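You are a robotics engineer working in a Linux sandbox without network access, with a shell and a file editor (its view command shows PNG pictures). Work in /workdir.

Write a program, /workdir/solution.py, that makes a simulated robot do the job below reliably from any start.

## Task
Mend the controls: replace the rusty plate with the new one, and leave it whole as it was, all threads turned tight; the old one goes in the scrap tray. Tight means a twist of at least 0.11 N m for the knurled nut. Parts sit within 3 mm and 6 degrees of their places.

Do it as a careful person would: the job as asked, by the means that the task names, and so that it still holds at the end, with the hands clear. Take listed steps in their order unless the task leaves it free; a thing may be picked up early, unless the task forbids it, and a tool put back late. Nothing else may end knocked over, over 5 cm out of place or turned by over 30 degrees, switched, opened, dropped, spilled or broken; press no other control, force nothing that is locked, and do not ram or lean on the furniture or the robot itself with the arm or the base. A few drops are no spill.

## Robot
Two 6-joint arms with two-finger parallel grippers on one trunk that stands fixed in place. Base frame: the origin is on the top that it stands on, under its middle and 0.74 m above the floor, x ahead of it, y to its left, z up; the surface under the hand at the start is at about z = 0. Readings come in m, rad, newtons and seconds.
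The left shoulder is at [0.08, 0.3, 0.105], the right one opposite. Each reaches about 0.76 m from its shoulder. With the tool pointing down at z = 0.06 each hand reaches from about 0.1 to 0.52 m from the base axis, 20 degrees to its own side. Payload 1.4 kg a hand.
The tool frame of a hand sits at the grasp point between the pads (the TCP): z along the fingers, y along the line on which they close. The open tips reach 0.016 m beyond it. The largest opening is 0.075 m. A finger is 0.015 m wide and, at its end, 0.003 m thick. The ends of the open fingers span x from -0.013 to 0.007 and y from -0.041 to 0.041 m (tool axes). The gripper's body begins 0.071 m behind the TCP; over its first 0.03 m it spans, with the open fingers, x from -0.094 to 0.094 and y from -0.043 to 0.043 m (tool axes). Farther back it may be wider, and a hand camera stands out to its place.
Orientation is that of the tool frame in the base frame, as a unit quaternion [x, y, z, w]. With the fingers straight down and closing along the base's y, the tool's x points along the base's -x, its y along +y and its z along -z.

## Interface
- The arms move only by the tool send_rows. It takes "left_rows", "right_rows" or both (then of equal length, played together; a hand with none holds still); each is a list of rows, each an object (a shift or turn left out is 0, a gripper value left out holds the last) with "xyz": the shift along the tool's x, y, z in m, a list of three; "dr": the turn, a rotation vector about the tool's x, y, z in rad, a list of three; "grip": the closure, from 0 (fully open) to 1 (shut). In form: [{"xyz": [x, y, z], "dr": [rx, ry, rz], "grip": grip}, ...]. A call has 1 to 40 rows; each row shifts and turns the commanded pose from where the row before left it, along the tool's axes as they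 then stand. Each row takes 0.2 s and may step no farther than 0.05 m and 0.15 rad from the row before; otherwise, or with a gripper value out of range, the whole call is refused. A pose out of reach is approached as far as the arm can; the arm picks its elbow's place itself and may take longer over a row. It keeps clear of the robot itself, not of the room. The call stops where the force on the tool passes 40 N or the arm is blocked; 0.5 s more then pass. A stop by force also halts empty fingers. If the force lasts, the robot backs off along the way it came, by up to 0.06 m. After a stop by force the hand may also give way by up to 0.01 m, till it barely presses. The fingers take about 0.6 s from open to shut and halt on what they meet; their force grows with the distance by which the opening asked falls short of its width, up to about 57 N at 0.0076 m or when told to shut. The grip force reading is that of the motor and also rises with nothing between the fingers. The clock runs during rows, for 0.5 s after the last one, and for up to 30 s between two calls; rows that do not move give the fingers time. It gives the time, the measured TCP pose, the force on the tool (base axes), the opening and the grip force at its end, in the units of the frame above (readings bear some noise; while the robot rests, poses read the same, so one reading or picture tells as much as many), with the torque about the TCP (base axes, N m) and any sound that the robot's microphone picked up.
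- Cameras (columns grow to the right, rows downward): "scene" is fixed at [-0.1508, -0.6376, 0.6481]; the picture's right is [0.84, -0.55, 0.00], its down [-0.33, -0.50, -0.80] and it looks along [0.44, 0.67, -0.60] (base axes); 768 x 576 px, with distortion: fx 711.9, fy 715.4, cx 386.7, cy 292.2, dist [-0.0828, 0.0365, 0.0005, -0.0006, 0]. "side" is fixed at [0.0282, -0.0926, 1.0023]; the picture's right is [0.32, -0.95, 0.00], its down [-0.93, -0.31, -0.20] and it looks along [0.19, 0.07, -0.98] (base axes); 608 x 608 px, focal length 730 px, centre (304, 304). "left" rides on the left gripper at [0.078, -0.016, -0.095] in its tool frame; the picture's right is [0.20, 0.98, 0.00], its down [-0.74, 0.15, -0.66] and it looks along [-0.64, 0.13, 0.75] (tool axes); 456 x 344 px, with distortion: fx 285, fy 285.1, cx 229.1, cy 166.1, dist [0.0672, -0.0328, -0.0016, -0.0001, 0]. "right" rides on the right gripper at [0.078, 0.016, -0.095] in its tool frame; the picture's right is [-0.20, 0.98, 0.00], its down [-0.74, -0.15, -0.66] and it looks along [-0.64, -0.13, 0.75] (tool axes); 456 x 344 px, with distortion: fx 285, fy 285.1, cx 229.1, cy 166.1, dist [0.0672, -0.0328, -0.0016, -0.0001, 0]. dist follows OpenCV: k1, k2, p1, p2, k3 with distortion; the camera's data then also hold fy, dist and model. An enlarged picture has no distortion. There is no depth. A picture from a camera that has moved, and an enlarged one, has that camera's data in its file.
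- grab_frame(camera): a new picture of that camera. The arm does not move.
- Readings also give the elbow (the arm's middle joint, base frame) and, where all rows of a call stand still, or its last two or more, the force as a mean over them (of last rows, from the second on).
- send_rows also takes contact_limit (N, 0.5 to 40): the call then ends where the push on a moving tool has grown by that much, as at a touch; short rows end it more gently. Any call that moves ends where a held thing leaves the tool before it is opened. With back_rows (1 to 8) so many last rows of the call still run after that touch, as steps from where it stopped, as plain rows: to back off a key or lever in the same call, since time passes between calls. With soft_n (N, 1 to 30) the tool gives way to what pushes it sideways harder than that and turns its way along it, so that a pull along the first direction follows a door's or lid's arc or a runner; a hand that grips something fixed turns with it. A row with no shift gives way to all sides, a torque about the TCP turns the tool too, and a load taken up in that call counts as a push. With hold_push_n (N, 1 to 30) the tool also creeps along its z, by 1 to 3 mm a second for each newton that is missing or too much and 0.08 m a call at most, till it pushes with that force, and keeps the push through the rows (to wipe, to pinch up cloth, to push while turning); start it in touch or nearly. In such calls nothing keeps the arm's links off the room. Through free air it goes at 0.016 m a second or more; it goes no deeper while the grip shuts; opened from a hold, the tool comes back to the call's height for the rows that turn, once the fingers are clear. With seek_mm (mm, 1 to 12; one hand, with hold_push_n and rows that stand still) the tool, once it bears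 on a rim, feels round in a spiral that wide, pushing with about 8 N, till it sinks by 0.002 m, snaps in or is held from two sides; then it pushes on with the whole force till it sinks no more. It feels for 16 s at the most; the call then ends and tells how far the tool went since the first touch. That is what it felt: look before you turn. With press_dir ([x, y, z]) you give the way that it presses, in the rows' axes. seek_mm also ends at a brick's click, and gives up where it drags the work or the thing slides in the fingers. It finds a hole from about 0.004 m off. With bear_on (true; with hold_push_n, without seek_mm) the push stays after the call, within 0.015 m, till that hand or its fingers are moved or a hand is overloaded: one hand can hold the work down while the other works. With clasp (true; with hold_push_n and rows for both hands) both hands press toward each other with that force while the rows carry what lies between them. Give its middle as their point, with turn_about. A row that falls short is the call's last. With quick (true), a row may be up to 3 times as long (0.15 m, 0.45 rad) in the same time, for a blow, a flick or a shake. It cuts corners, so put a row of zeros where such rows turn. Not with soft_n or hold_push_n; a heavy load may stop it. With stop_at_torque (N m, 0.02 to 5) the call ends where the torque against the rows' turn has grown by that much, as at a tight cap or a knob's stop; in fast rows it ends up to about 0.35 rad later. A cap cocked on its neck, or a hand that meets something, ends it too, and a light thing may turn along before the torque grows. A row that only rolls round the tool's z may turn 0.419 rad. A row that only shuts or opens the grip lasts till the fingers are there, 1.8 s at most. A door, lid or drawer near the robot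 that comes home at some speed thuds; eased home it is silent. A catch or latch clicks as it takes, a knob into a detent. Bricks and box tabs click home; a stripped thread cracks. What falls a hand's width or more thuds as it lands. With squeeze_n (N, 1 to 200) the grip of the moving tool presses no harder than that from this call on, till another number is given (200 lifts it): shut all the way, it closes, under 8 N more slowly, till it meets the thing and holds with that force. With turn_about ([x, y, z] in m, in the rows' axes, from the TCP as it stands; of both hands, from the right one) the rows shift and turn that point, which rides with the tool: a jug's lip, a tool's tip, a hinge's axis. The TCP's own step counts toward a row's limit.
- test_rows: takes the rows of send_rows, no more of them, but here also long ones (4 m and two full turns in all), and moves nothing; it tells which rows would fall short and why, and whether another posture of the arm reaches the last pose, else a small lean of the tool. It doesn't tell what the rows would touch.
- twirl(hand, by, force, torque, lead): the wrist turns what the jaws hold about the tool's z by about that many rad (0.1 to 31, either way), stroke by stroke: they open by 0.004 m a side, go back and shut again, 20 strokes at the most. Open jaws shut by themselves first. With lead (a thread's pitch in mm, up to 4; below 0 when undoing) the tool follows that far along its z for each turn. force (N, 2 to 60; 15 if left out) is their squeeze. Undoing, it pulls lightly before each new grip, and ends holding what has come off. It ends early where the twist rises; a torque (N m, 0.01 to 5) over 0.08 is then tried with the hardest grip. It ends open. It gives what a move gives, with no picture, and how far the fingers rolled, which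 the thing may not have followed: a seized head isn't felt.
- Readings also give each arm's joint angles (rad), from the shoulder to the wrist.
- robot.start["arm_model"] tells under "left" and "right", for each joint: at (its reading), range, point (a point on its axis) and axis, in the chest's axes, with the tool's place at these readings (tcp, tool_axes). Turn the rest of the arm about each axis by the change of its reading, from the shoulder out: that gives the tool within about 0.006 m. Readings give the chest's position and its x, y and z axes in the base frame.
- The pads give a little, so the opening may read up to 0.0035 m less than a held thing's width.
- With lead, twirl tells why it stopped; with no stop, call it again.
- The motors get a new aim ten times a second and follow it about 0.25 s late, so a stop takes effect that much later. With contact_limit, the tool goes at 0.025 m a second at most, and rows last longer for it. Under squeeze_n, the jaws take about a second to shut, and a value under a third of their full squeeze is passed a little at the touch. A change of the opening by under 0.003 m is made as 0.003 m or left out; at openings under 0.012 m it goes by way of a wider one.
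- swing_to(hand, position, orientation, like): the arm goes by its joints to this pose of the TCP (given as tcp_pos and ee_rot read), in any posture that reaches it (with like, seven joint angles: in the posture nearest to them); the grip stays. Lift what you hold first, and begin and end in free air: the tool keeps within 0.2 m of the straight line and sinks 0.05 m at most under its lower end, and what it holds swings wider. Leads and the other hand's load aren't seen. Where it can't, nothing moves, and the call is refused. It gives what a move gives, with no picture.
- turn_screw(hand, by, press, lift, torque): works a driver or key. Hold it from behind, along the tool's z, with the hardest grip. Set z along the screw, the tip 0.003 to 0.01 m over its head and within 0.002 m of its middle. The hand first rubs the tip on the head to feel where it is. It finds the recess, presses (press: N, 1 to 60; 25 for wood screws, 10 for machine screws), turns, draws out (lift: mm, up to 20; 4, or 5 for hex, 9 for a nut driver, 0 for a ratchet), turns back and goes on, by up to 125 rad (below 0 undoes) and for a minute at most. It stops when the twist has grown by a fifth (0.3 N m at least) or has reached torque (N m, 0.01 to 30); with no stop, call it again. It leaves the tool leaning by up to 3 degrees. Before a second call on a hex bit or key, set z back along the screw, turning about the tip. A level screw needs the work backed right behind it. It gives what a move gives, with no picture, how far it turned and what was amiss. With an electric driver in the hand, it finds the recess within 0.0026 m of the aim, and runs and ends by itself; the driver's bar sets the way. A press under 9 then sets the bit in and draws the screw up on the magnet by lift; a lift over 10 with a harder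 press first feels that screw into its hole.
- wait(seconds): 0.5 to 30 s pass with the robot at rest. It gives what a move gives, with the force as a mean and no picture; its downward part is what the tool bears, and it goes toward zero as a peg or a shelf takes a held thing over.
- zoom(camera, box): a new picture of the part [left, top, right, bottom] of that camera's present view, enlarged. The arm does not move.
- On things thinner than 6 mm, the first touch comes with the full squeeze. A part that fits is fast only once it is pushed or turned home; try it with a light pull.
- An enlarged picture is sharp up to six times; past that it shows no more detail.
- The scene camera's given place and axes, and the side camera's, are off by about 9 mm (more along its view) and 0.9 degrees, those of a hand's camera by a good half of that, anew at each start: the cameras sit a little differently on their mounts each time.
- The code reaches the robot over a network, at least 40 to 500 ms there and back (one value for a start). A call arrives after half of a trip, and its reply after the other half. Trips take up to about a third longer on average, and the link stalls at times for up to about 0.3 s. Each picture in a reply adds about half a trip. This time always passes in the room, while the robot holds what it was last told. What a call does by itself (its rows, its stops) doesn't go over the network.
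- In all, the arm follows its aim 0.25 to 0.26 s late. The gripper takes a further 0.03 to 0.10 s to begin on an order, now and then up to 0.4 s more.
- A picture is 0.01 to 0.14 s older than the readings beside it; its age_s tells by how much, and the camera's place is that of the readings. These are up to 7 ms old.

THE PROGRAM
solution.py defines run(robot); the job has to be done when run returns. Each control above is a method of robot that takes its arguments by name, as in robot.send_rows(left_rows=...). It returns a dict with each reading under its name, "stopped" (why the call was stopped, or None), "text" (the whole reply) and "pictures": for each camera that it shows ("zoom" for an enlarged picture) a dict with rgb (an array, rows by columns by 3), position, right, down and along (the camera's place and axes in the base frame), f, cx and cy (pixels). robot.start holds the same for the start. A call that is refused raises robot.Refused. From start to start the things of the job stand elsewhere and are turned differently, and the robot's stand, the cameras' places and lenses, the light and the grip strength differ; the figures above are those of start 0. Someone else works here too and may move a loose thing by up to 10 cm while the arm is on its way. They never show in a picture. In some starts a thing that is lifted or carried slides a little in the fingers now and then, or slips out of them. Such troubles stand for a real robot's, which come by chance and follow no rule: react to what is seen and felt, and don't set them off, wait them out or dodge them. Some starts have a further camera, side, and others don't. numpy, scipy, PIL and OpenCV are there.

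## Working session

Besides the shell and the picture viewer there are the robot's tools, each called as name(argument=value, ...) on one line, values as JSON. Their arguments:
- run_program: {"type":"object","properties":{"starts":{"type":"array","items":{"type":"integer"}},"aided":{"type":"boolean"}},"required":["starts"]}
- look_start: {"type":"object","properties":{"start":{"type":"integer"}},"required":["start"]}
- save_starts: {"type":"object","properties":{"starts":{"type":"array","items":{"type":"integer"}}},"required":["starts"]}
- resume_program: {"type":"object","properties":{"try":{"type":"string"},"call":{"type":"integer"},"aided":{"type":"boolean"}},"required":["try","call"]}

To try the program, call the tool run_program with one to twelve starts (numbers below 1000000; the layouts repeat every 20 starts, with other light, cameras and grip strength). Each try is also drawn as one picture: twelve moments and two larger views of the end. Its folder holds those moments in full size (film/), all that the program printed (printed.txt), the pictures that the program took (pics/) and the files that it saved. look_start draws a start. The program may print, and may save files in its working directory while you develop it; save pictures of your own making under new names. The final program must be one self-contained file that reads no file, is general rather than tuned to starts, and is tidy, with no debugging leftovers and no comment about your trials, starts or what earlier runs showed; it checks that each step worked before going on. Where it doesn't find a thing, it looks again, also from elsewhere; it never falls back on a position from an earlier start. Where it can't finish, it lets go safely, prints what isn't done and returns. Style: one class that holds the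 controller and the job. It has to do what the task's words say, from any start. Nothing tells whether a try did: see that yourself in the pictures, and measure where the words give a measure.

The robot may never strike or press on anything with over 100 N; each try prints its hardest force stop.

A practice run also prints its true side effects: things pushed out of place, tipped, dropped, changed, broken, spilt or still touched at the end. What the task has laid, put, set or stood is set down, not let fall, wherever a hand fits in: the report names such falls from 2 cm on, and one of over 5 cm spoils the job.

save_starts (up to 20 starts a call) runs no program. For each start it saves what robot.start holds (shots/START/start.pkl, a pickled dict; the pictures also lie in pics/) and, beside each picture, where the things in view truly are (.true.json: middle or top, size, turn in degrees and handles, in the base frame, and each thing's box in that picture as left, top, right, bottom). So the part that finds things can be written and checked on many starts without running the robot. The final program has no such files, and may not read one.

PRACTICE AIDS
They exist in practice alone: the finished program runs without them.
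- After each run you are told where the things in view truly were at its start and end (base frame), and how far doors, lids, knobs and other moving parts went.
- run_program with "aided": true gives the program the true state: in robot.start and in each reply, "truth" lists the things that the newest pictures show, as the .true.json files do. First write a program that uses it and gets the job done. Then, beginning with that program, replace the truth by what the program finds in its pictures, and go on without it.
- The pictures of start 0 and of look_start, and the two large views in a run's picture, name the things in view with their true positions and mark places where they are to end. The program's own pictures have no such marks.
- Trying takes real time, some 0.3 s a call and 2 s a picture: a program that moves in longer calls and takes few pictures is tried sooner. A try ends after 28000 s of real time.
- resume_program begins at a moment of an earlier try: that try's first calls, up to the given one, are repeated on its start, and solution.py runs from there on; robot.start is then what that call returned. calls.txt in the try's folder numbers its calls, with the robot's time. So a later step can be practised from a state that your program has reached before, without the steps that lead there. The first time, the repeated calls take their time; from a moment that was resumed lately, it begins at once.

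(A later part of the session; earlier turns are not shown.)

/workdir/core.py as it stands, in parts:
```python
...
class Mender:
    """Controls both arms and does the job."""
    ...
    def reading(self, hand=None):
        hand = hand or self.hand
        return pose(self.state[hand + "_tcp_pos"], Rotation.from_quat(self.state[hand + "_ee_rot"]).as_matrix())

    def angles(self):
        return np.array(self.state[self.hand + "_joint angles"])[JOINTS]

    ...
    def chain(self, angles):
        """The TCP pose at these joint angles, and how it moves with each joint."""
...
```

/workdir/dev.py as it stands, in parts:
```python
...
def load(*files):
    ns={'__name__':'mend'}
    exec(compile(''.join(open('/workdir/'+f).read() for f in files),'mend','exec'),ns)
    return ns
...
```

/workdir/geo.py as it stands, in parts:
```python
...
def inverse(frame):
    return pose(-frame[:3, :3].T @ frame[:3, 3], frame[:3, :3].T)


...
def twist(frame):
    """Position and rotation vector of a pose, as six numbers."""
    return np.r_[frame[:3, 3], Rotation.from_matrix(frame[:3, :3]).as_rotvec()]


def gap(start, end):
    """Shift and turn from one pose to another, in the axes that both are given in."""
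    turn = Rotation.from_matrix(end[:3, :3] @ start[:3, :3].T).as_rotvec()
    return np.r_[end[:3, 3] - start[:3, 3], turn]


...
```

```bash
cd /workdir && cat core.py
```

```text
class Unfinished(Exception):
    """A step could not be done."""


class Mender:
    """Controls both arms and does the job."""

    def __init__(self, robot):
        self.robot = robot
        self.state = dict(robot.start)
        self.model = robot.start["arm_model"]
        self.aim = {hand: self.reading(hand) for hand in SIDE}
        self.lens = {hand: make_view(robot.start["pictures"][hand]) for hand in SIDE}
        self.mount = {hand: inverse(self.reading(hand)) @ self.lens[hand].camera for hand in SIDE}
        self.white = dict.fromkeys(SIDE)
        # What the readings get wrong: six joint angles, then a shift and a turn of the arm's foot.
        spread = np.r_[np.radians([1, 1.5, 1.5, 4, 3, 3]), 0.02, 0.02, 0.006, np.radians([0.6, 0.6, 0.6])]
        self.errors = {hand: np.zeros(12) for hand in SIDE}
        self.doubt = {hand: np.diag(spread ** 2) for hand in SIDE}
        self.slack = {hand: np.eye(4) for hand in SIDE}
        self.sightings = dict.fromkeys(SIDE, 0)
        self.hand = None
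        self.held = None
        self.jig = None
        self.plate = "old"
        self.on_post = {"knob": [True] * 3, "nut": [True] * 3}
        self.parked = {"knob": [None] * 3, "nut": [None] * 3}

    # ------------------------------------------------------------ where the working hand is

    def reading(self, hand=None):
        hand = hand or self.hand
        return pose(self.state[hand + "_tcp_pos"], Rotation.from_quat(self.state[hand + "_ee_rot"]).as_matrix())

    def angles(self):
        return np.array(self.state[self.hand + "_joint angles"])[JOINTS]

    def width(self):
        return self.state[self.hand + "_width"]

    def chain(self, angles):
        """The TCP pose at these joint angles, and how it moves with each joint."""
        model = self.model[self.hand]
        frame, pivots, axes = pose(self.robot.start["chest position"]), [], []
        for joint, angle in zip(JOINTS, angles):
            point, axis = np.array(model["point"][joint]), np.array(model["axis"][joint])
            axis = axis / np.linalg.norm(axis)
            pivots.append(apply(frame, point))
            axes.append(frame[:3, :3] @ axis)
            frame = frame @ pose(point, axis * (angle - model["at"][joint])) @ pose(-point)
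        frame = frame @ pose(model["tcp"], Rotation.from_matrix(np.transpose(model["tool_axes"])).as_matrix())
        return frame, np.c_[np.cross(axes, frame[:3, 3] - pivots), axes].T

    def modelled(self, angles):
        errors = self.errors[self.hand]
        frame, jacobian = self.chain(angles + errors[:6])
        return self.slack[self.hand] @ pose(errors[6:9], errors[9:]) @ frame, jacobian

    def tool(self):
        """The best estimate of where the tool truly is."""
        angles = self.angles()
        return self.modelled(angles)[0] @ inverse(self.chain(angles)[0]) @ self.reading()

    def learn(self, found):
        """Update the arm's errors from the jig's pose in a picture (a Kalman step).

        What the lasting errors do not explain is put down to play in the joints, and kept as slack.
        """
        hand = self.hand
        seen = self.jig @ inverse(found.frame) @ inverse(self.mount[hand])
        spin = np.kron(np.eye(2), self.jig[:3, :3])
        carry = lever(seen[:3, 3] - self.jig[:3, 3]) @ spin
        blur = carry @ np.linalg.inv(found.information / 4 + 100 * np.eye(6)) @ carry.T
        play = np.diag(np.r_[[0.7 * MM] * 3, np.radians([0.25] * 3)] ** 2)
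        doubt = self.doubt[hand] + np.diag(np.r_[[1e-4] * 6, 2e-4, 2e-4, 5e-5, 0, 0, 4e-4] ** 2)
        before = self.errors[hand].copy()
        self.slack[hand] = np.eye(4)
        for _ in range(3):
            frame = self.tool()
            jacobian = np.c_[self.modelled(self.angles())[1], lever(frame[:3, 3])]
            gain = doubt @ jacobian.T @ np.linalg.inv(jacobian @ doubt @ jacobian.T + play + blur)
            self.errors[hand] = before + gain @ (gap(frame, seen) + jacobian @ (self.errors[hand] - before))
        self.doubt[hand] = (np.eye(12) - gain @ jacobian) @ doubt
        frame = self.tool()
        rest = play @ np.linalg.solve(play + blur, gap(frame, seen))
        self.slack[hand] = pose(frame[:3, 3] + rest[:3], rest[3:]) @ pose(-frame[:3, 3])
        self.sightings[hand] += 1

    def solve(self, target, angles=None):
        """Joint angles for a true tool pose, and what remains; at a joint's end the tool leans."""
        low, high = np.array(self.model[self.hand]["range"])[JOINTS].T + [[0.015], [-0.015]]
        weights = np.r_[1, 1, 1, 0.02, 0.02, 0.02]
        angles = self.angles() if angles is None else angles
        for _ in range(40):
            frame, jacobian = self.modelled(angles)
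            miss = gap(frame, target)
            free = np.ones(6, bool)
            for _ in range(2):
                step = np.zeros(6)
                step[free] = np.linalg.lstsq(weights[:, None] * jacobian[:, free], weights * miss, rcond=None)[0]
                free &= ~(((angles >= high) & (step > 0)) | ((angles <= low) & (step < 0)))
            if np.abs(step).max() < 2e-5:
                break
            angles = np.clip(angles + step * min(1, 0.3 / np.abs(step).max()), low, high)
        return angles, miss

    def reaches(self, target, lean=0.005):
        miss = self.solve(target)[1]
        return np.linalg.norm(miss[:3]) < MM and np.linalg.norm(miss[3:]) < lean

    def facing(self, point, turn=0.0):
        """The tool pointing down at a point, turned from the way in which the arm reaches farthest."""
        away = np.asarray(point[:2]) - (SHOULDER[0], SHOULDER[1] * SIDE[self.hand])
        return pointing_down(point, np.arctan2(away[1], away[0]) + turn)

    # ------------------------------------------------------------ moving

    def call(self, control, **arguments):
        reply = getattr(self.robot, control)(**arguments)
        self.state.update({key: value for key, value in reply.items() if key != "pictures"})
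        return reply

    def send(self, rows, **options):
        reply = self.call("send_rows", **{self.hand + "_rows": rows}, **options)
        if reply["stopped"] or "hold_push_n" in options:
            self.aim[self.hand] = self.reading()
        return reply

    def move(self, *targets, step=0.025, turn_step=0.13, **options):
        """Go on from the last aim in straight lines through true tool poses."""
        start, angles, rows = self.aim[self.hand], self.angles(), []
        anchor = inverse(self.chain(angles)[0]) @ self.reading()
        for target in targets:
            angles = self.solve(target, angles)[0]
            end = self.chain(angles)[0] @ anchor
            shift, turn = np.split(twist(inverse(start) @ end), 2)
            count = int(max(1, np.ceil(np.linalg.norm(shift) / step), np.ceil(np.linalg.norm(turn) / turn_step)))
            for index in range(count):
                axes = pose(rotation=turn * index / count)[:3, :3]
                rows.append({"xyz": (axes.T @ shift / count).tolist(), "dr": (turn / count).tolist()})
            start = end
        self.aim[self.hand] = start
        for first in range(0, len(rows), 40):
            reply = self.send(rows[first:first + 40], **options)
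            if reply["stopped"]:
                break
        return reply

    def near(self, target, across, height, angle=0.02):
        rest = gap(self.tool(), target)
        return np.linalg.norm(rest[:2]) < across and abs(rest[2]) < height and np.linalg.norm(rest[3:]) < angle

    def settle(self, target, across=MM, height=MM, angle=0.02, tries=6):
        """Nudge the soft arm till its readings put the tool on the target, or as near as it reaches."""
        target = self.modelled(self.solve(target)[0])[0]
        for _ in range(tries):
            if self.near(target, across, height, angle):
                return True
            self.aim[self.hand] = self.reading()
            self.move(target)
        return self.near(target, across, height, angle)

    def travel(self, target, height=CLEAR):
        """Go to a pose by way of a height that clears the work."""
        stops = [raised(frame, height - frame[2, 3]) for frame in (self.tool(), target) if frame[2, 3] < height]
        return self.move(*stops, target)

    def rest(self):
        self.travel(pointing_down((0.24, 0.37 * SIDE[self.hand], 0.14), 0), 0.12)

    def use(self, hand):
        """Make a hand the working one, with the other out of its way."""
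        if hand != self.hand and self.hand:
            self.rest()
        self.hand = hand
        if self.jig is not None and self.sightings[hand] < 3:
            self.calibrate_arm()

    def open_to(self, width):
        self.held = None
        self.send([{"grip": 1 - width / OPEN}])

    def shut(self, force):
        self.send([{"grip": 1.0}], squeeze_n=force)

    # ------------------------------------------------------------ looking

    def look(self, point=None, span=None):
        """A picture from the hand; with a point (in the tool's frame), enlarged to span m around it."""
        hand = self.hand
        to_camera = inverse(self.mount[hand])
        if point is None:
            picture = self.robot.grab_frame(camera=hand)["pictures"][hand]
        else:
            lens, seen = self.lens[hand], apply(to_camera, point)
            half = np.clip(span / 2 * lens.focal / seen[2], 38, lens.size[0] / 2) * lens.size / lens.size[0]
            middle = np.clip(project(lens, seen), half, lens.size - half)
            box = [int(round(value)) for value in np.r_[middle - half, middle + half]]
            picture = self.robot.zoom(camera=hand, box=box)["pictures"]["zoom"]
        view = make_view(picture, self.white[hand])
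        if point is None and self.white[hand] is None:
            self.white[hand] = view.white
        view.camera = self.tool() @ self.mount[hand]
        for shape in gripper(self.width()):
            paint(view, view.hidden, shape, to_camera, 1.2 * MM)
        return view

    def look_past_load(self):
        view = self.look()
        if self.held:
            paint(view, view.hidden, self.held.shape, inverse(self.mount[self.hand]) @ self.held.grip, 3 * MM)
        return view

    def calibrate_camera(self):
        """Find how the camera sits on its mount from where the open fingertips show."""
        hand = self.hand
        for attempt in range(4):
            self.open_to(OPEN)
            self.travel(pointing_down((0.28 - 0.03 * attempt, (0.32 + 0.03 * attempt) * SIDE[hand], 0.14), 0))
            self.look()
            view, width = self.look((0, 0, 8 * MM), 0.125), self.width()
            view.hidden[:] = 0

            def outlines(frame, step, clip):
                groups = visible_outlines(view, fingertips(width), frame, step, clip)
                ends = [apply(inverse(frame), points)[:, 2] > MM for _, points, _ in groups]
                return [(name, points[end], normals[end]) for (name, points, normals), end in zip(groups, ends)
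                        if end.any()]

            nominal = inverse(self.mount[hand])
            shifts = grid(12 * MM, 0.8 * MM, np.arange(-18, 19, 3) * MM) @ nominal[:3, :3]
            found = fit(view, sweep(view, nominal, outlines, shifts, blur=1.5), outlines,
                        [0.02] * 3 + [0.006] * 3, (6, 4, 3, 2, 2), nominal, 2)
            self.note("tips", view, found, outlines)
            if found.share > 0.85 and found.count > 120:
                self.mount[hand] = inverse(found.frame)
                return
        raise Unfinished(f"the {hand} camera does not show the fingertips")

    def jig_solids(self):
        """The jig with what is on it now, the highest things first."""
        solids = []
        for post, y in enumerate(POSTS):
            knob, nut = self.on_post["knob"][post], self.on_post["nut"][post]
            solids.append(placed(KNOB, pose((0, y, KNOB_SEAT))) if knob else placed(SHAFT, pose((0, y, 0))))
            if nut is None:
                solids.append(placed(turned([(9, 44), (9, 57)]), pose((0, y, 0))))
            else:
                solids.append(placed(NUT, pose((0, y, NUT_SEAT)), not knob) if nut else placed(BUSH, pose((0, y, 0))))
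        if self.plate:
            solids.append(placed(PLATE, pose((0, 0, PLATE_SEAT)), False))
        solids += [placed(POT, pose((0, y, 0))) for y in POSTS]
        return solids + [JIG_WIRING, JIG_BLOCK, JIG_BASE]

    def fit_jig(self, view, expected, span):
        """The jig's fit in a view, sought within span m of where it is expected; None if not there."""
        outlines = outlines_of(view, self.jig_solids())
        if span:
            start = sweep(view, expected, outlines, grid(span, 3 * MM), np.radians([-8, -4, 0, 4, 8]))
            found = fit(view, start, outlines, [0.02] * 3 + [0.1] * 3, (12, 10, 8, 6, 4, 3, 2, 2))
        else:
            found = fit(view, expected, outlines, [3 * MM] * 3 + [0.008] * 3, (7, 5, 3, 2, 2))
        self.note("jig", view, found, outlines)
        return found if found.share > 0.75 and found.count > 50 else None

    def sight(self):
        """Measure the tool's pose against the jig."""
        view = self.look_past_load()
        expected = inverse(view.camera) @ self.jig
        for span in ((0.045,), (0, 0.015), (0, 0.015), (0,))[min(self.sightings[self.hand], 3)]:
            found = self.fit_jig(view, expected, span)
            if found:
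                self.learn(found)
                return True
        return False

    def note(self, *details):
        pass

    def over_jig(self, place, yaw=0.0):
        """A pose from which the hand's camera has the jig in plain view."""
        return pointing_down(apply(upright((place[0], place[1], 0.135), yaw), (-0.02, 0, 0)), yaw)

    def jig_patches(self, view):
        near_tray = cv2.dilate(coloured(view, "tray").astype(np.uint8), np.ones((9, 9))) > 0
        found = patches(view, coloured(view, "jig") & ~near_tray, 35 * MM)
        return [patch for patch in found if patch.area > 6e-4 and 0.1 < patch.middle[0] < 0.42]

    def find_jig(self):
        """Survey the table, then look closely at what may be the jig."""
        for hand, x, y, yaw in (("left", 0.26, 0.24, 1.5), ("right", 0.26, 0.24, 1.5), ("left", 0.2, 0.16, 1.2),
                                ("right", 0.2, 0.16, 1.2), ("left", 0.31, 0.2, 1.8), ("right", 0.31, 0.2, 1.8)):
            self.use(hand)
            self.travel(pointing_down((x, y * SIDE[hand], 0.15), -yaw * SIDE[hand]))
            for patch in self.jig_patches(self.look())[:2]:
                if patch.middle[1] * SIDE[hand] > -0.04 and self.examine_jig(patch.middle):
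                    return
        raise Unfinished("the jig was not found")

    def examine_jig(self, place):
        for _ in range(3):
            self.travel(self.over_jig(place))
            view = self.look()
            seen = self.jig_patches(view)
            if not seen:
                return False
            place = seen[0].middle
            expected = inverse(view.camera) @ upright((*place, 0), seen[0].yaw)
            found = self.fit_jig(view, expected, 0.03) if seen[0].length > 0.14 else None
            if found:
                world = view.camera @ found.frame
                self.jig = upright((world[0, 3], world[1, 3], 0), heading(world))
                self.learn(found)
                return True
        return False

    def calibrate_arm(self):
        """See the jig from several postures, which tells the errors of the arm's readings."""
        side = SIDE[self.hand]
        for y, yaw, height in ((0.03, 0, 0.135), (0.05, -0.7, 0.12), (0.06, -1.4, 0.11), (0.02, -0.8, 0.105)):
            target = self.over_jig(apply(self.jig, (0, y * side, 0)), heading(self.jig) + yaw * side)
            self.travel(raised(target, height - target[2, 3]))
            self.sight()
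        if self.sightings[self.hand] < 3:
            raise Unfinished(f"the {self.hand} camera does not show the jig")
```

```bash
cd /workdir && cat job.py dev.py shapefit.py solution.py
```

```text
    # ------------------------------------------------------------ taking and setting down

    def on_jig(self, post, height):
        return apply(self.jig, (0, POSTS[post], height))

    def use_nearer(self, point):
        self.use("left" if point[1] > 0 else "right")

    def take(self, kind, frame):
        """Shut the fingers on a part that lies at a pose; tells whether they hold it."""
        self.shut(PARTS[kind].squeeze)
        grip = inverse(self.tool()) @ frame
        grip[1, 3] = 0
        self.held = SimpleNamespace(kind=kind, shape=PARTS[kind].shape, grip=grip)
        return self.holding()

    def holding(self, kind=None):
        low, high = PARTS[kind or self.held.kind].widths
        return low < self.width() < high

    def carrying(self, point):
        """The tool pose that has the held round part upright, with its foot on a point."""
        return upright(point, heading(self.facing(point))) @ inverse(self.held.grip)

    def approach(self, target, above):
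        """Come down to a pose near the jig, given as a function, and check it in pictures."""
        self.travel(raised(target(), above))
        self.sight()
        self.settle(raised(target(), above), 2 * MM, 3 * MM)
        self.move(target(), step=0.008)
        self.sight()
        return self.settle(target())

    def free_spot(self, kind, post):
        """A bare place on the table beside the jig, as near to a post as may be."""
        row = 1 if kind == "knob" else -1
        taken = [spot for spots in self.parked.values() for spot in spots if spot is not None]
        spots = [apply(self.jig, (side * x, y, 0)) for side in (row, -row) for x in (0.078, 0.118)
                 for y in sorted(np.arange(-4, 5) * 0.024, key=lambda y: abs(y - POSTS[post]))]
        for spot in spots:
            if all(np.linalg.norm(spot - other) > 0.04 for other in taken) and self.reaches(self.carrying(spot)):
                self.travel(raised(self.carrying(spot), CLEAR - self.carrying(spot)[2, 3]))
                if self.bare(self.look_past_load(), spot):
                    return spot
        raise Unfinished(f"there is no free place for a {kind}")

    def bare(self, view, spot):
        disc = grid(0.026, 0.002)
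        disc = spot + disc[np.linalg.norm(disc, axis=1) < 0.026]
        pixels = project(view, apply(inverse(view.camera), disc))
        shown = inside(view, pixels) & (sample(view.hidden, pixels[None])[0] == 0)
        light, warm, red = (sample(cv2.GaussianBlur(view.channels[name], (0, 0), 1), pixels[None])[0][shown]
                            for name in ("light", "warm", "red"))
        if shown.mean() < 0.4:
            return False
        odd = (np.abs(light - np.median(light)) > 0.4) | (np.abs(warm) > 0.2) | (np.abs(red) > 0.2)
        self.note(f"bare: shown {shown.mean():.2f} odd {odd.mean():.3f} light {np.median(light):.2f}")
        return odd.mean() < 0.02 and abs(np.median(light)) < 0.45

    def park(self, post):
        """Stand the held part on the table."""
        kind = self.held.kind
        spot = self.free_spot(kind, post)
        target = self.carrying(spot)
        target = raised(target, max(0, TIP - target[2, 3]))
        self.move(raised(target, 6 * MM), step=0.015)
        self.move(raised(target, -2 * MM), step=0.003)
        self.settle(target, 5 * MM, 1.5 * MM, 0.05, 2)
        self.note("parking")
        self.open_to(PARTS[kind].opening)
        self.move(raised(target, 30 * MM), step=0.01)
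        self.parked[kind][post] = spot
        self.spot(kind, spot)

    def spot(self, kind, place, span=0.015):
        """Where a part stands on the table, sought in an enlarged picture of a place; None if not there."""
        middle = np.array([place[0], place[1], PARTS[kind].shape.vertices[:, 2].mean()])
        view = self.look(apply(inverse(self.tool()), middle), 0.045 + 2 * span)
        outlines = outlines_of(view, [PARTS[kind].shape])
        expected = inverse(view.camera) @ upright((place[0], place[1], 0))
        start = sweep(view, expected, outlines, grid(span, 0.5 * MM))
        found = fit(view, start, outlines, [5 * MM, 5 * MM, 0.7 * MM, 0.01, 0.01, 0.001], (8, 6, 4, 3))
        self.note(kind, view, found, outlines)
        if found.share > 0.6 and found.count > 30:
            return (view.camera @ found.frame)[:3, 3]
        return None

    # ------------------------------------------------------------ taking the controls apart

    def pull_knob(self, post):
        self.use_nearer(self.on_jig(post, 0))
        self.open_to(PARTS["knob"].opening)
        self.approach(lambda: self.facing(self.on_jig(post, KNOB_SEAT + PARTS["knob"].tips + TIP)), 25 * MM)
        self.take("knob", upright(self.on_jig(post, KNOB_SEAT), heading(self.tool())))
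        self.move(raised(self.tool(), CLEAR - self.tool()[2, 3]), step=0.005)
        self.on_post["knob"][post] = False
        self.park(post)

    def stroke_range(self, post):
        """The turns of the tool, from facing a post, between which it stays upright over it."""
        point = self.on_jig(post, NUT_SEAT + TIP + 5 * MM)
        ends = []
        for sign in (-1, 1):
            turn = 0.3
            while turn < 1.75 and self.reaches(self.facing(point, sign * (turn + 0.15))):
                turn += 0.15
            ends.append(sign * turn)
        return ends

    def roll(self, post, start, end, height, pace=0.24, **options):
        """Turn the tool about a post from one turn to another, with its tips a height over the plate."""
        count = int(max(1, np.ceil(abs(end - start) / pace)))
        point = self.on_jig(post, NUT_SEAT + TIP + height)
        targets = [self.facing(point, turn) for turn in np.linspace(start, end, count + 1)[1:]]
        if pace > 0.13:
            options.update(quick=True, turn_step=0.4)
        return self.move(*targets, **options)

    def unscrew_nut(self, post):
        self.use_nearer(self.on_jig(post, 0))
        self.open_to(PARTS["nut"].opening)
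        self.approach(lambda: self.facing(self.on_jig(post, NUT_SEAT + TIP + 0.5 * MM)), 25 * MM)
        self.on_post["nut"][post] = None
        low, high = self.stroke_range(post)
        turn, undone = 0.0, 0.0
        while undone < 3 * THREAD:
            height = 1.5 * MM * min(undone / THREAD, 1)
            self.open_to(26 * MM)
            self.roll(post, turn, low, height)
            self.note("back")
            self.shut(60 if undone == 0 else 30)
            self.note("shut")
            self.roll(post, low, high, height)
            self.note("rolled")
            turn, undone = high, undone + high - low
            if undone > 0.97 * THREAD:
                before = self.tool()
                self.move(self.facing(self.on_jig(post, NUT_SEAT + TIP + height + 9 * MM), high), step=0.003)
                self.note("pulled")
                if self.tool()[2, 3] - before[2, 3] > 4 * MM and self.holding("nut"):
                    break
                self.move(self.facing(self.on_jig(post, NUT_SEAT + TIP + height), high), step=0.005)
        grip = inverse(before) @ upright(self.on_jig(post, 48.7 * MM), heading(before))
        self.held = SimpleNamespace(kind="nut", shape=NUT, grip=grip)
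        self.move(self.facing(self.on_jig(post, CLEAR), high), step=0.006)
        self.on_post["nut"][post] = False
        self.park(post)
"""development harness: logging, overlays, checkpoints"""
import time;T0=time.time()
import pickle, os, sys, traceback, numpy as np, cv2
np.set_printoptions(linewidth=220,suppress=True,precision=2)
def load(*files):
    ns={'__name__':'mend'}
    exec(compile(''.join(open('/workdir/'+f).read() for f in files),'mend','exec'),ns)
    return ns
class Proxy:
    def __init__(s,robot,n=0): s._r=robot;s.start=robot.start;s.Refused=robot.Refused;s.n=n;s.truth=robot.start.get('truth');s.pic=None
    def __getattr__(s,name):
        f=getattr(s._r,name)
        def g(**k):
            s.n+=1;r=f(**k)
            if 'truth' in r: s.truth=r['truth']
            if r.get('pictures'): s.pic=list(r['pictures'].values())[0]
            if r.get('stopped'): print('   [%d] STOPPED %s: %s'%(s.n,name,r['stopped']))
            extra=[l for l in r['text'].split('\n') if not l.startswith(('left_','right_','chest','time_s','left joints','right joints','taken')) and 'it has an f' not in l]
            if extra: print('   [%d] %s says:'%(s.n,name),' | '.join(extra))
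            return r
        return g
def make(ns,verbose=True):
    M=ns['Mender'];project=ns['project']
    class Dev(M):
        k=0
        def note(s,tag,view=None,found=None,outlines=None):
            if view is None: s.show(tag);return
            im=view.rgb.copy();im[view.hidden>0]=im[view.hidden>0]*0.8+np.array([0,0,40])
            if found is not None:
                for ch,P,n in outlines(found.frame,5,True):
                    for u in project(view,P): im[int(round(u[1])),int(round(u[0]))]=(0,255,0)
                W=view.camera@found.frame
                if s.jig is not None: W=ns['inverse'](s.jig)@W
                if verbose and (tag!='jig' or found.share<0.88 or np.abs(W[:3,3]).max()>0.003): print('   [%d] fit %s share %.2f n %d sigma'%(s.robot.n,tag,found.share,found.count),np.sqrt(np.diag(np.linalg.inv(found.information+1e3*np.eye(6))))[:3]*1e3,'at',W[:3,3]*1e3)
            os.makedirs('ov',exist_ok=True);cv2.imwrite('ov/%04d_%s.jpg'%(s.robot.n,tag.split()[0]),im[...,::-1],[1,90])
        def look(s,*a,**k):
            v=M.look(s,*a,**k);os.makedirs('lk',exist_ok=True)
            p=dict(s.robot.pic);p['rgb']=cv2.imencode('.png',p['rgb'])[1]
            pickle.dump(dict(pic=p,st=s.snap(),truth=s.robot.truth,chest=s.robot.start['chest position']),open('lk/%04d.pkl'%s.robot.n,'wb'));return v
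        def snap(s):
            d={k:v for k,v in s.__dict__.items() if k not in('robot','lens')};d['state']={k:v for k,v in s.state.items() if k not in('pictures','truth')};return d
        def checkpoint(s,name):
            d=s.snap();d['lens']={h:type(v)(focal=v.focal,centre=v.centre,size=v.size) for h,v in s.lens.items()}
            pickle.dump((s.robot.n,d),open('ck_%s.pkl'%name,'wb'));print('CHECKPOINT',name,'call',s.robot.n,'t',s.state['time_s'],'real %.0f'%(time.time()-T0))
        def show(s,tag=''):
            hand=s.hand;T=s.tool()
            if s.jig is not None: T=ns['inverse'](s.jig)@T
            z=T[:3,2]
            print('[%d]'%s.robot.n,tag,hand[0].upper(),'t %.0f'%s.state['time_s'],'tcp',np.round(T[:3,3]*1e3,1),'lean',np.degrees(z[:2]).round(1),'yaw %.1f'%np.degrees(ns['heading'](T)),'F',s.state[hand+'_contact_force'],'Tz',s.state[hand+'_wrist_torque'][2],'w %.1f'%(s.width()*1e3),s.state[hand+'_grip_force'])
        def truth(s,*names):
            print('   truth',[(t['name'][:7],t['centre'],t.get('yaw'),t.get('tilt')) for t in s.robot.truth or[] if 'centre' in t and any(n in t['name'] for n in names)])
    def new(robot,ck=None):
        if ck is None: return Dev(Proxy(robot))
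        n,d=pickle.load(open('/workdir/runs/'+ck,'rb'));m=Dev.__new__(Dev);m.__dict__.update(d);m.robot=Proxy(robot,n)
        print('resumed',m.state['time_s'],robot.start.get('time_s'));return m
    return new
import numpy as np, pickle, cv2, dev, glob
from scipy.spatial import cKDTree
ns=dev.load('geo.py','core.py','job.py');globals().update({k:v for k,v in ns.items() if not k.startswith('__')})
def shapefit(items,make,G,fixed=(),iters=6,reach=3,damp=1.0):
    """items: dicts with view, frame, spread, prior; make(G,item)->outlines; G in mm"""
    G=dict(G);keys=[k for k in G if k not in fixed]
    for it in range(iters):
        H=np.zeros((len(keys),)*2);b=np.zeros(len(keys));sh=[];rms=[]
        for d in items:
            v=d['view'];f=fit(v,d['frame'],make(G,d),d['spread'],(reach+2,reach,2),d.get('prior'),d.get('step',4));d['frame']=f.frame;d['found']=f;sh.append(f.share)
            if f.share<d.get('min',0.6): continue
            gr=make(G,d)(f.frame,d.get('step',4),True)
            E=[find_edges(v,c,project(v,P),n,reach) for c,P,n in gr];off=np.concatenate([e[0] for e in E]);w=np.concatenate([e[1] for e in E])/(1+(off/(reach/3))**2)
            P=np.concatenate([g[1] for g in gr]);n=np.concatenate([g[2] for g in gr]);u=project(v,P);rms.append(np.median(np.abs(off)))
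            pull=np.c_[n,-(n*P[:,:2]).sum(1)/P[:,2]]*v.focal/P[:,2:]@f.frame[:3,:3];J=np.c_[pull,np.cross(apply(inverse(f.frame),P),pull)]
            cols=[]
            for k in keys:
                g2=dict(G);g2[k]+=0.1;g=make(g2,d)(f.frame,0.7,True);U=project(v,np.concatenate([x[1] for x in g]));N=np.concatenate([x[2] for x in g])
                dist,i=cKDTree(U).query(u);c=((U[i]-u)*N[i]).sum(1)/0.1;w=w*(dist<2);cols.append(c)
            Jg=np.stack(cols,1);S=np.diag(1/np.square(d['spread']));e=twist(inverse(d['prior'])@f.frame) if d.get('prior') is not None else np.zeros(6)
            A=J.T@(w[:,None]*J)+S;B=J.T@(w[:,None]*Jg);H+=Jg.T@(w[:,None]*Jg)-B.T@np.linalg.solve(A,B);b+=Jg.T@(w*off)-B.T@np.linalg.solve(A,J.T@(w*off)-S@e)
        x=np.clip(np.linalg.solve(H+damp*np.eye(len(keys)),b),-1,1)
        for k,dx in zip(keys,x): G[k]+=dx
        if it in(0,iters-2,iters-1): print('share %.2f min %.2f med|r| %.2f'%(np.median(sh),min(sh),np.mean(rms)),{k:round(float(x),2) for k,x in G.items()})
    return G
def tool(r,h): return pose(r[h+'_tcp_pos'],Rotation.from_quat(r[h+'_ee_rot']).as_matrix())
def overlay(v,frame,outl,k=1.3,gamma=1):
    im=cv2.resize((255*(v.rgb/255.)**gamma).astype(np.uint8),None,fx=k,fy=k,interpolation=cv2.INTER_CUBIC)
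    if outl:
      for c,P,n in outl(frame,5,True):
        for u in project(v,P): cv2.circle(im,tuple(((u+.5)*k-.5).round().astype(int)),1,(0,255,0),-1)
    return im
def tile(ims,out='v/a.png',cols=3):
    h=max(i.shape[0] for i in ims);w=max(i.shape[1] for i in ims);rows=-(-len(ims)//cols)
    W=np.zeros((h*rows,w*cols,3),np.uint8)
    for k,i in enumerate(ims): W[k//cols*h:k//cols*h+i.shape[0],k%cols*w:k%cols*w+i.shape[1]]=i
    cv2.imwrite(out,W[...,::-1])
def looked(path):
    """rebuild the Mender and its view from a logged look"""
    d=pickle.load(open(path,'rb'));m=Mender.__new__(Mender);m.__dict__.update(d['st']);h=m.hand;p=dict(d['pic']);p['rgb']=cv2.imdecode(p['rgb'],1)
    m.robot=SimpleNamespace(start={'chest position':d['chest']})
    v=make_view(p,m.white[h]);v.camera=m.tool()@m.mount[h]
    for s in gripper(m.width()): paint(v,v.hidden,s,inverse(m.mount[h]),1.2*MM)
    m.dtruth=d['truth'];return m,v
import sys; sys.path.insert(0,'/workdir')
import dev
ns=dev.load('geo.py','core.py','job.py');globals().update({k:v for k,v in ns.items() if not k.startswith('__')})
def run(robot):
    m=dev.make(ns)(robot)
    for h in ('right','left'): m.use(h);m.calibrate_camera()
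    m.find_jig();print(m.hand,m.jig[:3,3]*1e3,heading(m.jig))
    for p in (0,1,2): m.pull_knob(p);m.truth('knob')
    m.checkpoint('knobs')
    for p in (2,1,0): m.unscrew_nut(p);m.truth('nut','jig');m.checkpoint('nut%d'%p)
```

View /workdir/start0/pics/000_scene.png

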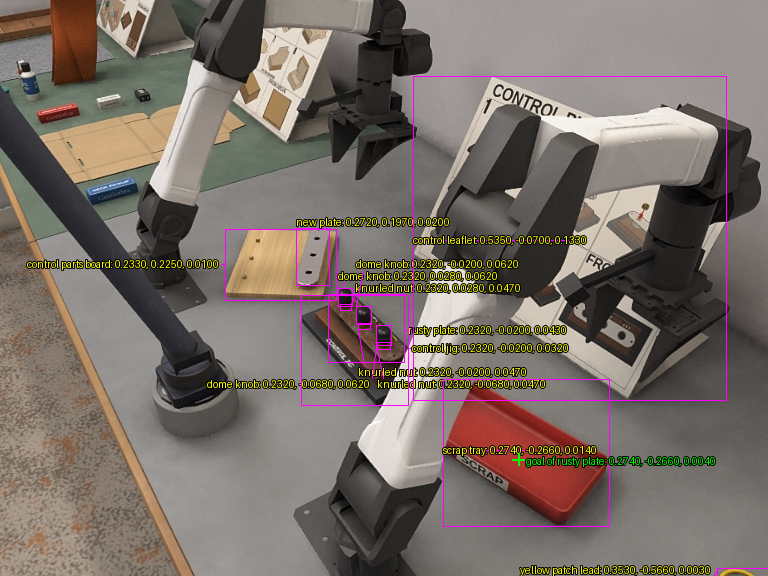

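```bash
cd /workdir && ls runs/015_start5 runs/015_start5/film && tail -60 runs/015_start5/printed.txt && cat shots/5/pics/*scene*.true.json 2>/dev/null | head -100; ls shots/5 shots/5/pics
```

```text
runs/015_start5:
calls.txt
ck_knobs.pkl
ck_nut0.pkl
ck_nut1.pkl
ck_nut2.pkl
film
film.png
lk
ov
pics
printed.txt
solution.py

runs/015_start5/film:
00_0s.png
01_34s.png
02_69s.png
03_94s.png
04_131s.png
05_190s.png
06_272s.png
07_380s.png
08_526s.png
09_619s.png
10_724s.png
11_812s.png
[308] back L t 613 tcp [ 4.4  4.8 60.2] lean [1.2 1.1] yaw -155.0 F [4.1, -2.5, 3.1] Tz 0.03 w 25.8 0.0
[309] shut L t 614 tcp [ 3.4  1.5 59.7] lean [1.1 0.7] yaw -155.8 F [0.3, 0.6, 1.1] Tz 0.02 w 15.0 27.2
[310] rolled L t 618 tcp [-0.5 -2.8 59.8] lean [-0.1 -0.5] yaw 49.7 F [5.3, -4.1, 2.6] Tz -0.07 w 15.0 27.2
[311] pulled L t 620 tcp [-1.4 -1.7 62.4] lean [-0.3 -0.2] yaw 50.0 F [-0.1, 0.0, -1.3] Tz -0.06 w 15.0 27.3
[314] back L t 626 tcp [ 5.4  6.2 59.8] lean [0.9 1.4] yaw -155.0 F [-1.4, 2.2, 1.7] Tz 0.1 w 25.8 0.1
[315] shut L t 628 tcp [ 5.8  2.5 60.1] lean [1.4 0.7] yaw -155.6 F [3.3, -3.7, 2.8] Tz 0.07 w 15.0 27.2
[316] rolled L t 632 tcp [-3.1 -5.6 59.9] lean [-0.5 -1.4] yaw 48.8 F [3.6, -6.3, 3.6] Tz -0.09 w 14.7 25.8
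[317] pulled L t 633 tcp [-3.3 -4.6 62.6] lean [-0.6 -0.8] yaw 49.5 F [0.0, -0.7, 0.0] Tz -0.08 w 14.7 26.4
[320] back L t 639 tcp [-2.1 -5.6 60.6] lean [-0.4 -1. ] yaw -156.2 F [-1.2, 1.6, -0.1] Tz 0.03 w 25.8 0.1
[321] shut L t 641 tcp [-3.2 -1.  59.9] lean [-0.3 -0.3] yaw -156.0 F [-1.5, -0.6, 2.7] Tz 0.04 w 14.7 27.8
[322] rolled L t 645 tcp [ 3.9  3.4 60.1] lean [0.9 0.7] yaw 50.1 F [-1.4, 2.4, 0.1] Tz -0.03 w 14.7 27.3
[323] pulled L t 646 tcp [ 3.3  4.1 62.1] lean [0.7 0.8] yaw 50.3 F [0.4, 2.0, -2.7] Tz -0.06 w 14.7 27.4
[326] back L t 652 tcp [-3.6 -3.2 60.2] lean [-0.8 -0.9] yaw -155.8 F [2.7, -5.9, 3.7] Tz 0.05 w 25.5 0.0
[327] shut L t 654 tcp [-3.6 -0.8 59.7] lean [-0.5 -0.1] yaw -155.9 F [1.0, -2.2, 3.5] Tz 0.01 w 14.4 29.1
[328] rolled L t 658 tcp [ 4.1  3.5 60. ] lean [0.9 0.4] yaw 49.8 F [3.3, -1.4, 2.8] Tz -0.09 w 14.4 28.2
[329] pulled L t 660 tcp [ 3.4  3.9 61.1] lean [0.6 0.7] yaw 50.3 F [0.6, 1.3, -0.3] Tz -0.02 w 14.4 28.8
[333] bare: shown 1.00 odd 0.000 light -0.09 L t 668 tcp [-76.9  -5.   89.6] lean [-0.2 -0.5] yaw -64.6 F [2.1, -3.1, 1.0] Tz 0.05 w 14.4 28.7
[335] parking L t 671 tcp [-78.   -4.1  16.3] lean [ 0.  -1.1] yaw -64.9 F [2.0, -2.7, 5.3] Tz -0.05 w 14.4 28.6
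   [338] fit nut share 0.93 n 76 sigma [0.25 0.26 0.57] at [-80.86   2.86   0.29]
   truth [('knurled', [0.282, 0.078, 0.047], -90.0, 0), ('knurled', [0.202, 0.031, 0.003], 9.0, 0), ('knurled', [0.207, -0.022, 0.003], -79.0, 0), ('control', [0.282, 0.03, 0.032], -90.0, 0)]
CHECKPOINT nut1 call 338 t 674.1 real 865
[348] back L t 687 tcp [ 4.5 53.1 59.7] lean [0.7 1. ] yaw -149.6 F [-0.3, 0.2, 0.7] Tz 0.1 w 25.5 0.0
[349] shut L t 688 tcp [ 5.3 50.6 59.6] lean [0.8 0.4] yaw -149.8 F [0.7, -1.6, 1.3] Tz 0.02 w 14.7 55.5
[350] rolled L t 692 tcp [-3.2 41.4 60.3] lean [-1.  -1.6] yaw 55.0 F [2.1, -4.7, 2.9] Tz -0.08 w 14.7 56.1
[352] back L t 697 tcp [ 4.5 52.3 60. ] lean [0.5 1.2] yaw -149.6 F [6.3, -3.3, 2.9] Tz 0.09 w 25.8 0.0
[353] shut L t 699 tcp [ 4.5 50.1 59.9] lean [0.9 0.6] yaw -150.0 F [5.8, -2.9, 1.6] Tz -0.03 w 15.0 26.5
[354] rolled L t 703 tcp [-2.6 42.3 60.1] lean [-1.5 -1.4] yaw 55.0 F [1.5, -3.6, 2.2] Tz -0.09 w 15.0 25.8
[356] back L t 708 tcp [ 3.1 50.5 59.6] lean [0.3 0.4] yaw -149.8 F [0.1, -0.4, 3.3] Tz 0.07 w 25.8 0.1
[357] shut L t 709 tcp [ 2.2 49.  59.6] lean [0.3 0.3] yaw -150.3 F [-3.1, 3.6, -0.9] Tz 0.02 w 15.0 26.9
[358] rolled L t 713 tcp [-1.3 44.7 60. ] lean [-0.6 -0.9] yaw 54.9 F [5.1, -3.0, 2.7] Tz -0.09 w 15.0 27.1
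[360] back L t 718 tcp [-2.  45.7 59.9] lean [-1.  -0.8] yaw -150.2 F [2.5, -3.6, 3.9] Tz 0.1 w 25.8 0.3
[361] shut L t 720 tcp [-1.6 46.5 60.1] lean [-0.7 -0.6] yaw -150.4 F [0.9, -1.7, 1.9] Tz -0.02 w 14.7 26.6
[362] rolled L t 724 tcp [ 0.5 48.4 60.4] lean [ 0.  -0.1] yaw 55.2 F [5.9, -2.2, 2.4] Tz -0.07 w 14.7 25.7
[364] back L t 728 tcp [-0.7 46.  59.8] lean [-0.6 -0.3] yaw -150.1 F [-0.4, 0.4, 1.1] Tz 0.04 w 25.8 0.0
[365] shut L t 730 tcp [-1.1 46.7 59.6] lean [-0.7 -0.1] yaw -150.2 F [-0.4, -0.4, 1.1] Tz 0.06 w 14.7 26.9
[366] rolled L t 734 tcp [ 0.7 48.2 60. ] lean [ 0.1 -0.2] yaw 55.2 F [4.6, -3.0, 3.5] Tz -0.13 w 14.7 26.1
[368] back L t 739 tcp [ 3.6 51.3 59.8] lean [0.1 0.4] yaw -149.7 F [3.9, -5.2, 2.0] Tz 0.06 w 25.8 0.0
[369] shut L t 740 tcp [ 3.6 49.7 59.7] lean [0.3 0.2] yaw -150.2 F [-0.8, 3.9, -0.4] Tz 0.09 w 15.0 26.6
[370] rolled L t 744 tcp [-2.2 43.6 59.9] lean [-1.1 -0.9] yaw 54.8 F [-0.6, -0.8, 1.4] Tz -0.09 w 15.0 25.8
[372] back L t 749 tcp [ 0.7 47.3 60. ] lean [-0.6 -0.3] yaw -149.8 F [2.7, -4.3, 1.8] Tz 0.05 w 26.1 0.0
[373] shut L t 751 tcp [ 0.6 47.9 59.8] lean [-0.4 -0.1] yaw -150.3 F [0.4, -0.9, 2.3] Tz 0.06 w 15.0 26.5
[374] rolled L t 754 tcp [-0.3 46.7 60.2] lean [-0.6 -0.1] yaw 55.1 F [1.1, -0.7, 1.9] Tz -0.06 w 15.0 26.3
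[376] back L t 760 tcp [ 1.9 48.9 59.6] lean [-0.3  0. ] yaw -149.8 F [3.5, -3.3, 1.9] Tz 0.09 w 26.1 0.8
[377] shut L t 761 tcp [ 1.9 48.5 59.6] lean [-0.1  0.1] yaw -150.0 F [-0.9, 0.1, 0.0] Tz 0.06 w 15.0 26.1
[378] rolled L t 765 tcp [-0.8 45.7 60. ] lean [-0.5 -0.9] yaw 55.3 F [2.9, -2.9, 3.3] Tz -0.09 w 15.0 26.0
[380] back L t 770 tcp [ 2.7 50.5 60. ] lean [0.2 1. ] yaw -150.3 F [-0.4, 1.3, -0.1] Tz 0.08 w 25.8 0.0
[381] shut L t 772 tcp [ 2.5 49.1 59.9] lean [0.4 0.3] yaw -150.4 F [0.6, 0.8, -0.7] Tz -0.01 w 15.0 27.6
[382] rolled L t 776 tcp [-1.4 44.7 60.1] lean [-0.6 -1.1] yaw 55.0 F [3.2, -3.9, 4.0] Tz -0.08 w 15.0 27.0
[384] back L t 781 tcp [ 2.5 48.9 59.8] lean [-0.4  0.2] yaw -149.7 F [1.0, 0.4, 2.5] Tz 0.07 w 25.8 0.1
[385] shut L t 783 tcp [ 1.9 48.6 59.7] lean [-0.1 -0.2] yaw -150.1 F [2.6, -1.2, 1.1] Tz 0.04 w 15.0 26.9
[386] rolled L t 786 tcp [-0.9 45.4 60.2] lean [-0.7 -0.7] yaw 55.0 F [5.6, -3.4, 1.8] Tz -0.05 w 15.0 27.2
[388] back L t 792 tcp [ 0.4 47.1 59.9] lean [-0.5 -0.3] yaw -150.0 F [3.0, -3.2, 1.8] Tz 0.07 w 25.8 0.1
[389] shut L t 793 tcp [ 0.8 48.2 59.9] lean [-0.4 -0.4] yaw -150.3 F [-0.5, -1.3, 1.3] Tz 0.03 w 15.0 27.0
[390] rolled L t 797 tcp [-0.3 46.  60.3] lean [-0.7 -0. ] yaw 55.1 F [5.2, -2.8, 1.3] Tz -0.08 w 14.7 26.3
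[391] pulled L t 798 tcp [-0.9 47.3 64.4] lean [-1.   0.1] yaw 55.5 F [0.5, 0.4, -2.2] Tz -0.01 w 14.7 26.9
[394] bare: shown 1.00 odd 0.000 light 0.05 L t 804 tcp [-78.5  48.9  91.8] lean [-0.4  0.9] yaw -59.9 F [1.6, -2.0, 1.2] Tz 0.02 w 14.7 26.5
[396] parking L t 808 tcp [-79.8  48.1  16.3] lean [-0.3  0.5] yaw -60.3 F [0.0, -0.6, 3.9] Tz 0.0 w 14.7 26.9
   [399] fit nut share 0.96 n 78 sigma [0.3  0.28 0.62] at [-79.41  48.61   0.24]
   truth [('knurled', [0.204, 0.078, 0.003], -112.0, 0), ('knurled', [0.202, 0.031, 0.003], 9.0, 0), ('knurled', [0.207, -0.022, 0.003], -79.0, 0), ('control', [0.282, 0.03, 0.032], -90.0, 0)]
CHECKPOINT nut0 call 399 t 811.1 real 1079
{"time_s": 0.0, "things": [{"name": "new plate", "centre": [0.337, 0.251, 0.02], "size": [0.16, 0.034, 0.002], "yaw": -108.0, "tilt": 0, "foot_top_z": [0.019, 0.021], "box": [262, 244, 322, 299]}, {"name": "knurled nut", "centre": [0.282, 0.078, 0.047], "size": [0.016, 0.016, 0.006], "yaw": -90.0, "tilt": 0, "foot_top_z": [0.044, 0.05], "box": [346, 320, 357, 326]}, {"name": "dome knob", "centre": [0.282, 0.078, 0.062], "size": [0.019, 0.019, 0.019], "yaw": -90.0, "tilt": 0, "foot_top_z": [0.052, 0.071], "box": [345, 304, 358, 322]}, {"name": "knurled nut", "centre": [0.282, 0.03, 0.047], "size": [0.016, 0.016, 0.006], "yaw": -90.0, "tilt": 0, "foot_top_z": [0.044, 0.05], "box": [373, 335, 384, 340]}, {"name": "dome knob", "centre": [0.282, 0.03, 0.062], "size": [0.019, 0.019, 0.019], "yaw": -90.0, "tilt": 0, "foot_top_z": [0.052, 0.071], "box": [372, 318, 386, 336]}, {"name": "knurled nut", "centre": [0.282, -0.018, 0.047], "size": [0.016, 0.016, 0.006], "yaw": -90.0, "tilt": 0, "foot_top_z": [0.044, 0.05], "box": [401, 350, 413, 356]}, {"name": "dome knob", "centre": [0.282, -0.018, 0.062], "size": [0.019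, 0.019, 0.019], "yaw": -90.0, "tilt": 0, "foot_top_z": [0.052, 0.071], "box": [400, 334, 414, 351]}, {"name": "rusty plate", "centre": [0.282, 0.03, 0.043], "size": [0.16, 0.034, 0.002], "yaw": -90.0, "tilt": 0, "foot_top_z": [0.042, 0.044], "box": [332, 310, 429, 367]}, {"name": "scrap tray", "top": [0.255, -0.243, 0.004], "size": [0.204, 0.094], "yaw": -75.0}, {"name": "control parts board", "centre": [0.291, 0.265, 0.01], "size": [0.18, 0.15, 0.019], "yaw": -108.0, "tilt": 0, "foot_top_z": [0.0, 0.019], "box": [199, 243, 335, 341]}, {"name": "scrap tray", "centre": [0.255, -0.243, 0.014], "size": [0.21, 0.1, 0.028], "yaw": -75.0, "tilt": 0, "foot_top_z": [0.0, 0.028], "box": [448, 401, 639, 528]}, {"name": "yellow patch lead", "centre": [0.403, -0.516, 0.003], "corners": [[0.387, -0.466, 0.002], [0.383, -0.577, 0.006], [0.423, -0.577, 0.006], [0.417, -0.468, 0.002]], "top_z": 0.006, "box": [754, 469, 780, 504]}, {"name": "blue patch lead", "centre": [0.321, -0.516, 0.003], "corners": [[0.307, -0.468, 0.002], [0.301, -0.577, 0.006], [0.341, -0.577, 0.006], [0.336, -0.467, 0.002]], "top_z": 0.006, "box": [733, 515, 779, 566]}, {"name": "red patch lead", "centre": [0.239, -0.517, 0.003], "corners": [[0.227, -0.471, 0.002], [0.219, -0.577, 0.006], [0.259, -0.577, 0.006], [0.257, -0.471, 0.002]], "top_z": 0.006, "box": [714, 568, 766, 589]}, {"name": "control jig", "centre": [0.282, 0.03, 0.032], "size": [0.2, 0.09, 0.063], "yaw": -90.0, "tilt": 0, "foot_top_z": [0.0, 0.063], "box": [305, 308, 456, 410]}, {"name": "control leaflet", "centre": [0.565, 0.017, 0.133], "size": [0.42, 0.193, 0.265], "yaw": -95.0, "tilt": 0, "foot_top_z": [0.0, 0.265], "box": [360, 66, 664, 351]}]}shots/5:
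pics
start.pkl

shots/5/pics:
000_left.json
000_left.png
000_left.true.json
000_right.json
000_right.png
000_right.true.json
000_scene.json
000_scene.png
000_scene.true.json
000_side.json
000_side.png
000_side.true.json
```

```bash
cd /workdir && sed -n 305,330p runs/015_start5/calls.txt | cut -c1-400; cat > t12.py <<'E'
from shapefit import *
for f in sorted(glob.glob('runs/015_start5/lk/*.pkl'))[::4]:
    d=pickle.load(open(f,'rb'));m=Mender.__new__(Mender);m.__dict__.update(d['st']);m.robot=SimpleNamespace(start={'chest position':d['chest']})
    a=twist(inverse(m.chain(m.angles())[0])@m.reading())
    print(f[-8:-4],m.hand,a[:3]*1e3,np.degrees(a[3:]), 'aim-read',gap(m.reading(),m.aim[m.hand])[:3]*1e3)
E
python3 t12.py
```

```text
305 606.5 s send_rows
306 607.9 s send_rows
307 609.1 s send_rows
308 612.9 s send_rows
309 614.5 s send_rows
310 618.5 s send_rows
311 619.9 s send_rows
312 621.2 s send_rows
313 622.4 s send_rows
314 626.2 s send_rows
315 627.7 s send_rows
316 631.6 s send_rows
317 633.1 s send_rows
318 634.3 s send_rows
319 635.5 s send_rows
320 639.3 s send_rows
321 640.9 s send_rows
322 644.9 s send_rows
323 646.5 s send_rows
324 647.7 s send_rows
325 648.7 s send_rows
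326 652.5 s send_rows
327 654.4 s send_rows
328 658.2 s send_rows
329 659.9 s send_rows
330 661.1 s send_rows
0003 right [0.17 0.19 0.09] [0.01 0.06 0.05] aim-read [-0.72  0.61  0.71]
0011 left [-0.1  -0.29  0.29] [ 0.07 -0.03 -0.02] aim-read [-1.97  0.16 -0.18]
0019 left [-0.03 -0.12  0.16] [ 0.02 -0.06  0.  ] aim-read [0.06 0.66 0.22]
0033 left [-0.02 -0.18 -0.13] [ 0.02 -0.11 -0.01] aim-read [-1.84  0.97  1.3 ]
0054 left [ 0.08 -0.66  0.49] [ 0.04  0.04 -0.01] aim-read [ 2.51 -0.04  1.26]
0066 right [-0.06  0.18  0.28] [-0.   -0.03 -0.03] aim-read [-0.12 -0.05 -0.8 ]
0083 right [0.44 0.21 0.49] [-0.05  0.09  0.04] aim-read [ 4.18 -1.37  0.09]
0145 right [0.4  0.   0.56] [0.03 0.05 0.02] aim-read [-1.51  0.22  3.54]
0333 left [-0.07 -0.21  0.08] [ 0.07 -0.13 -0.14] aim-read [0.56 0.04 5.02]
0394 left [-0.31 -0.44  0.24] [-0.02 -0.   -0.04] aim-read [-0.98  0.6   2.68]
```

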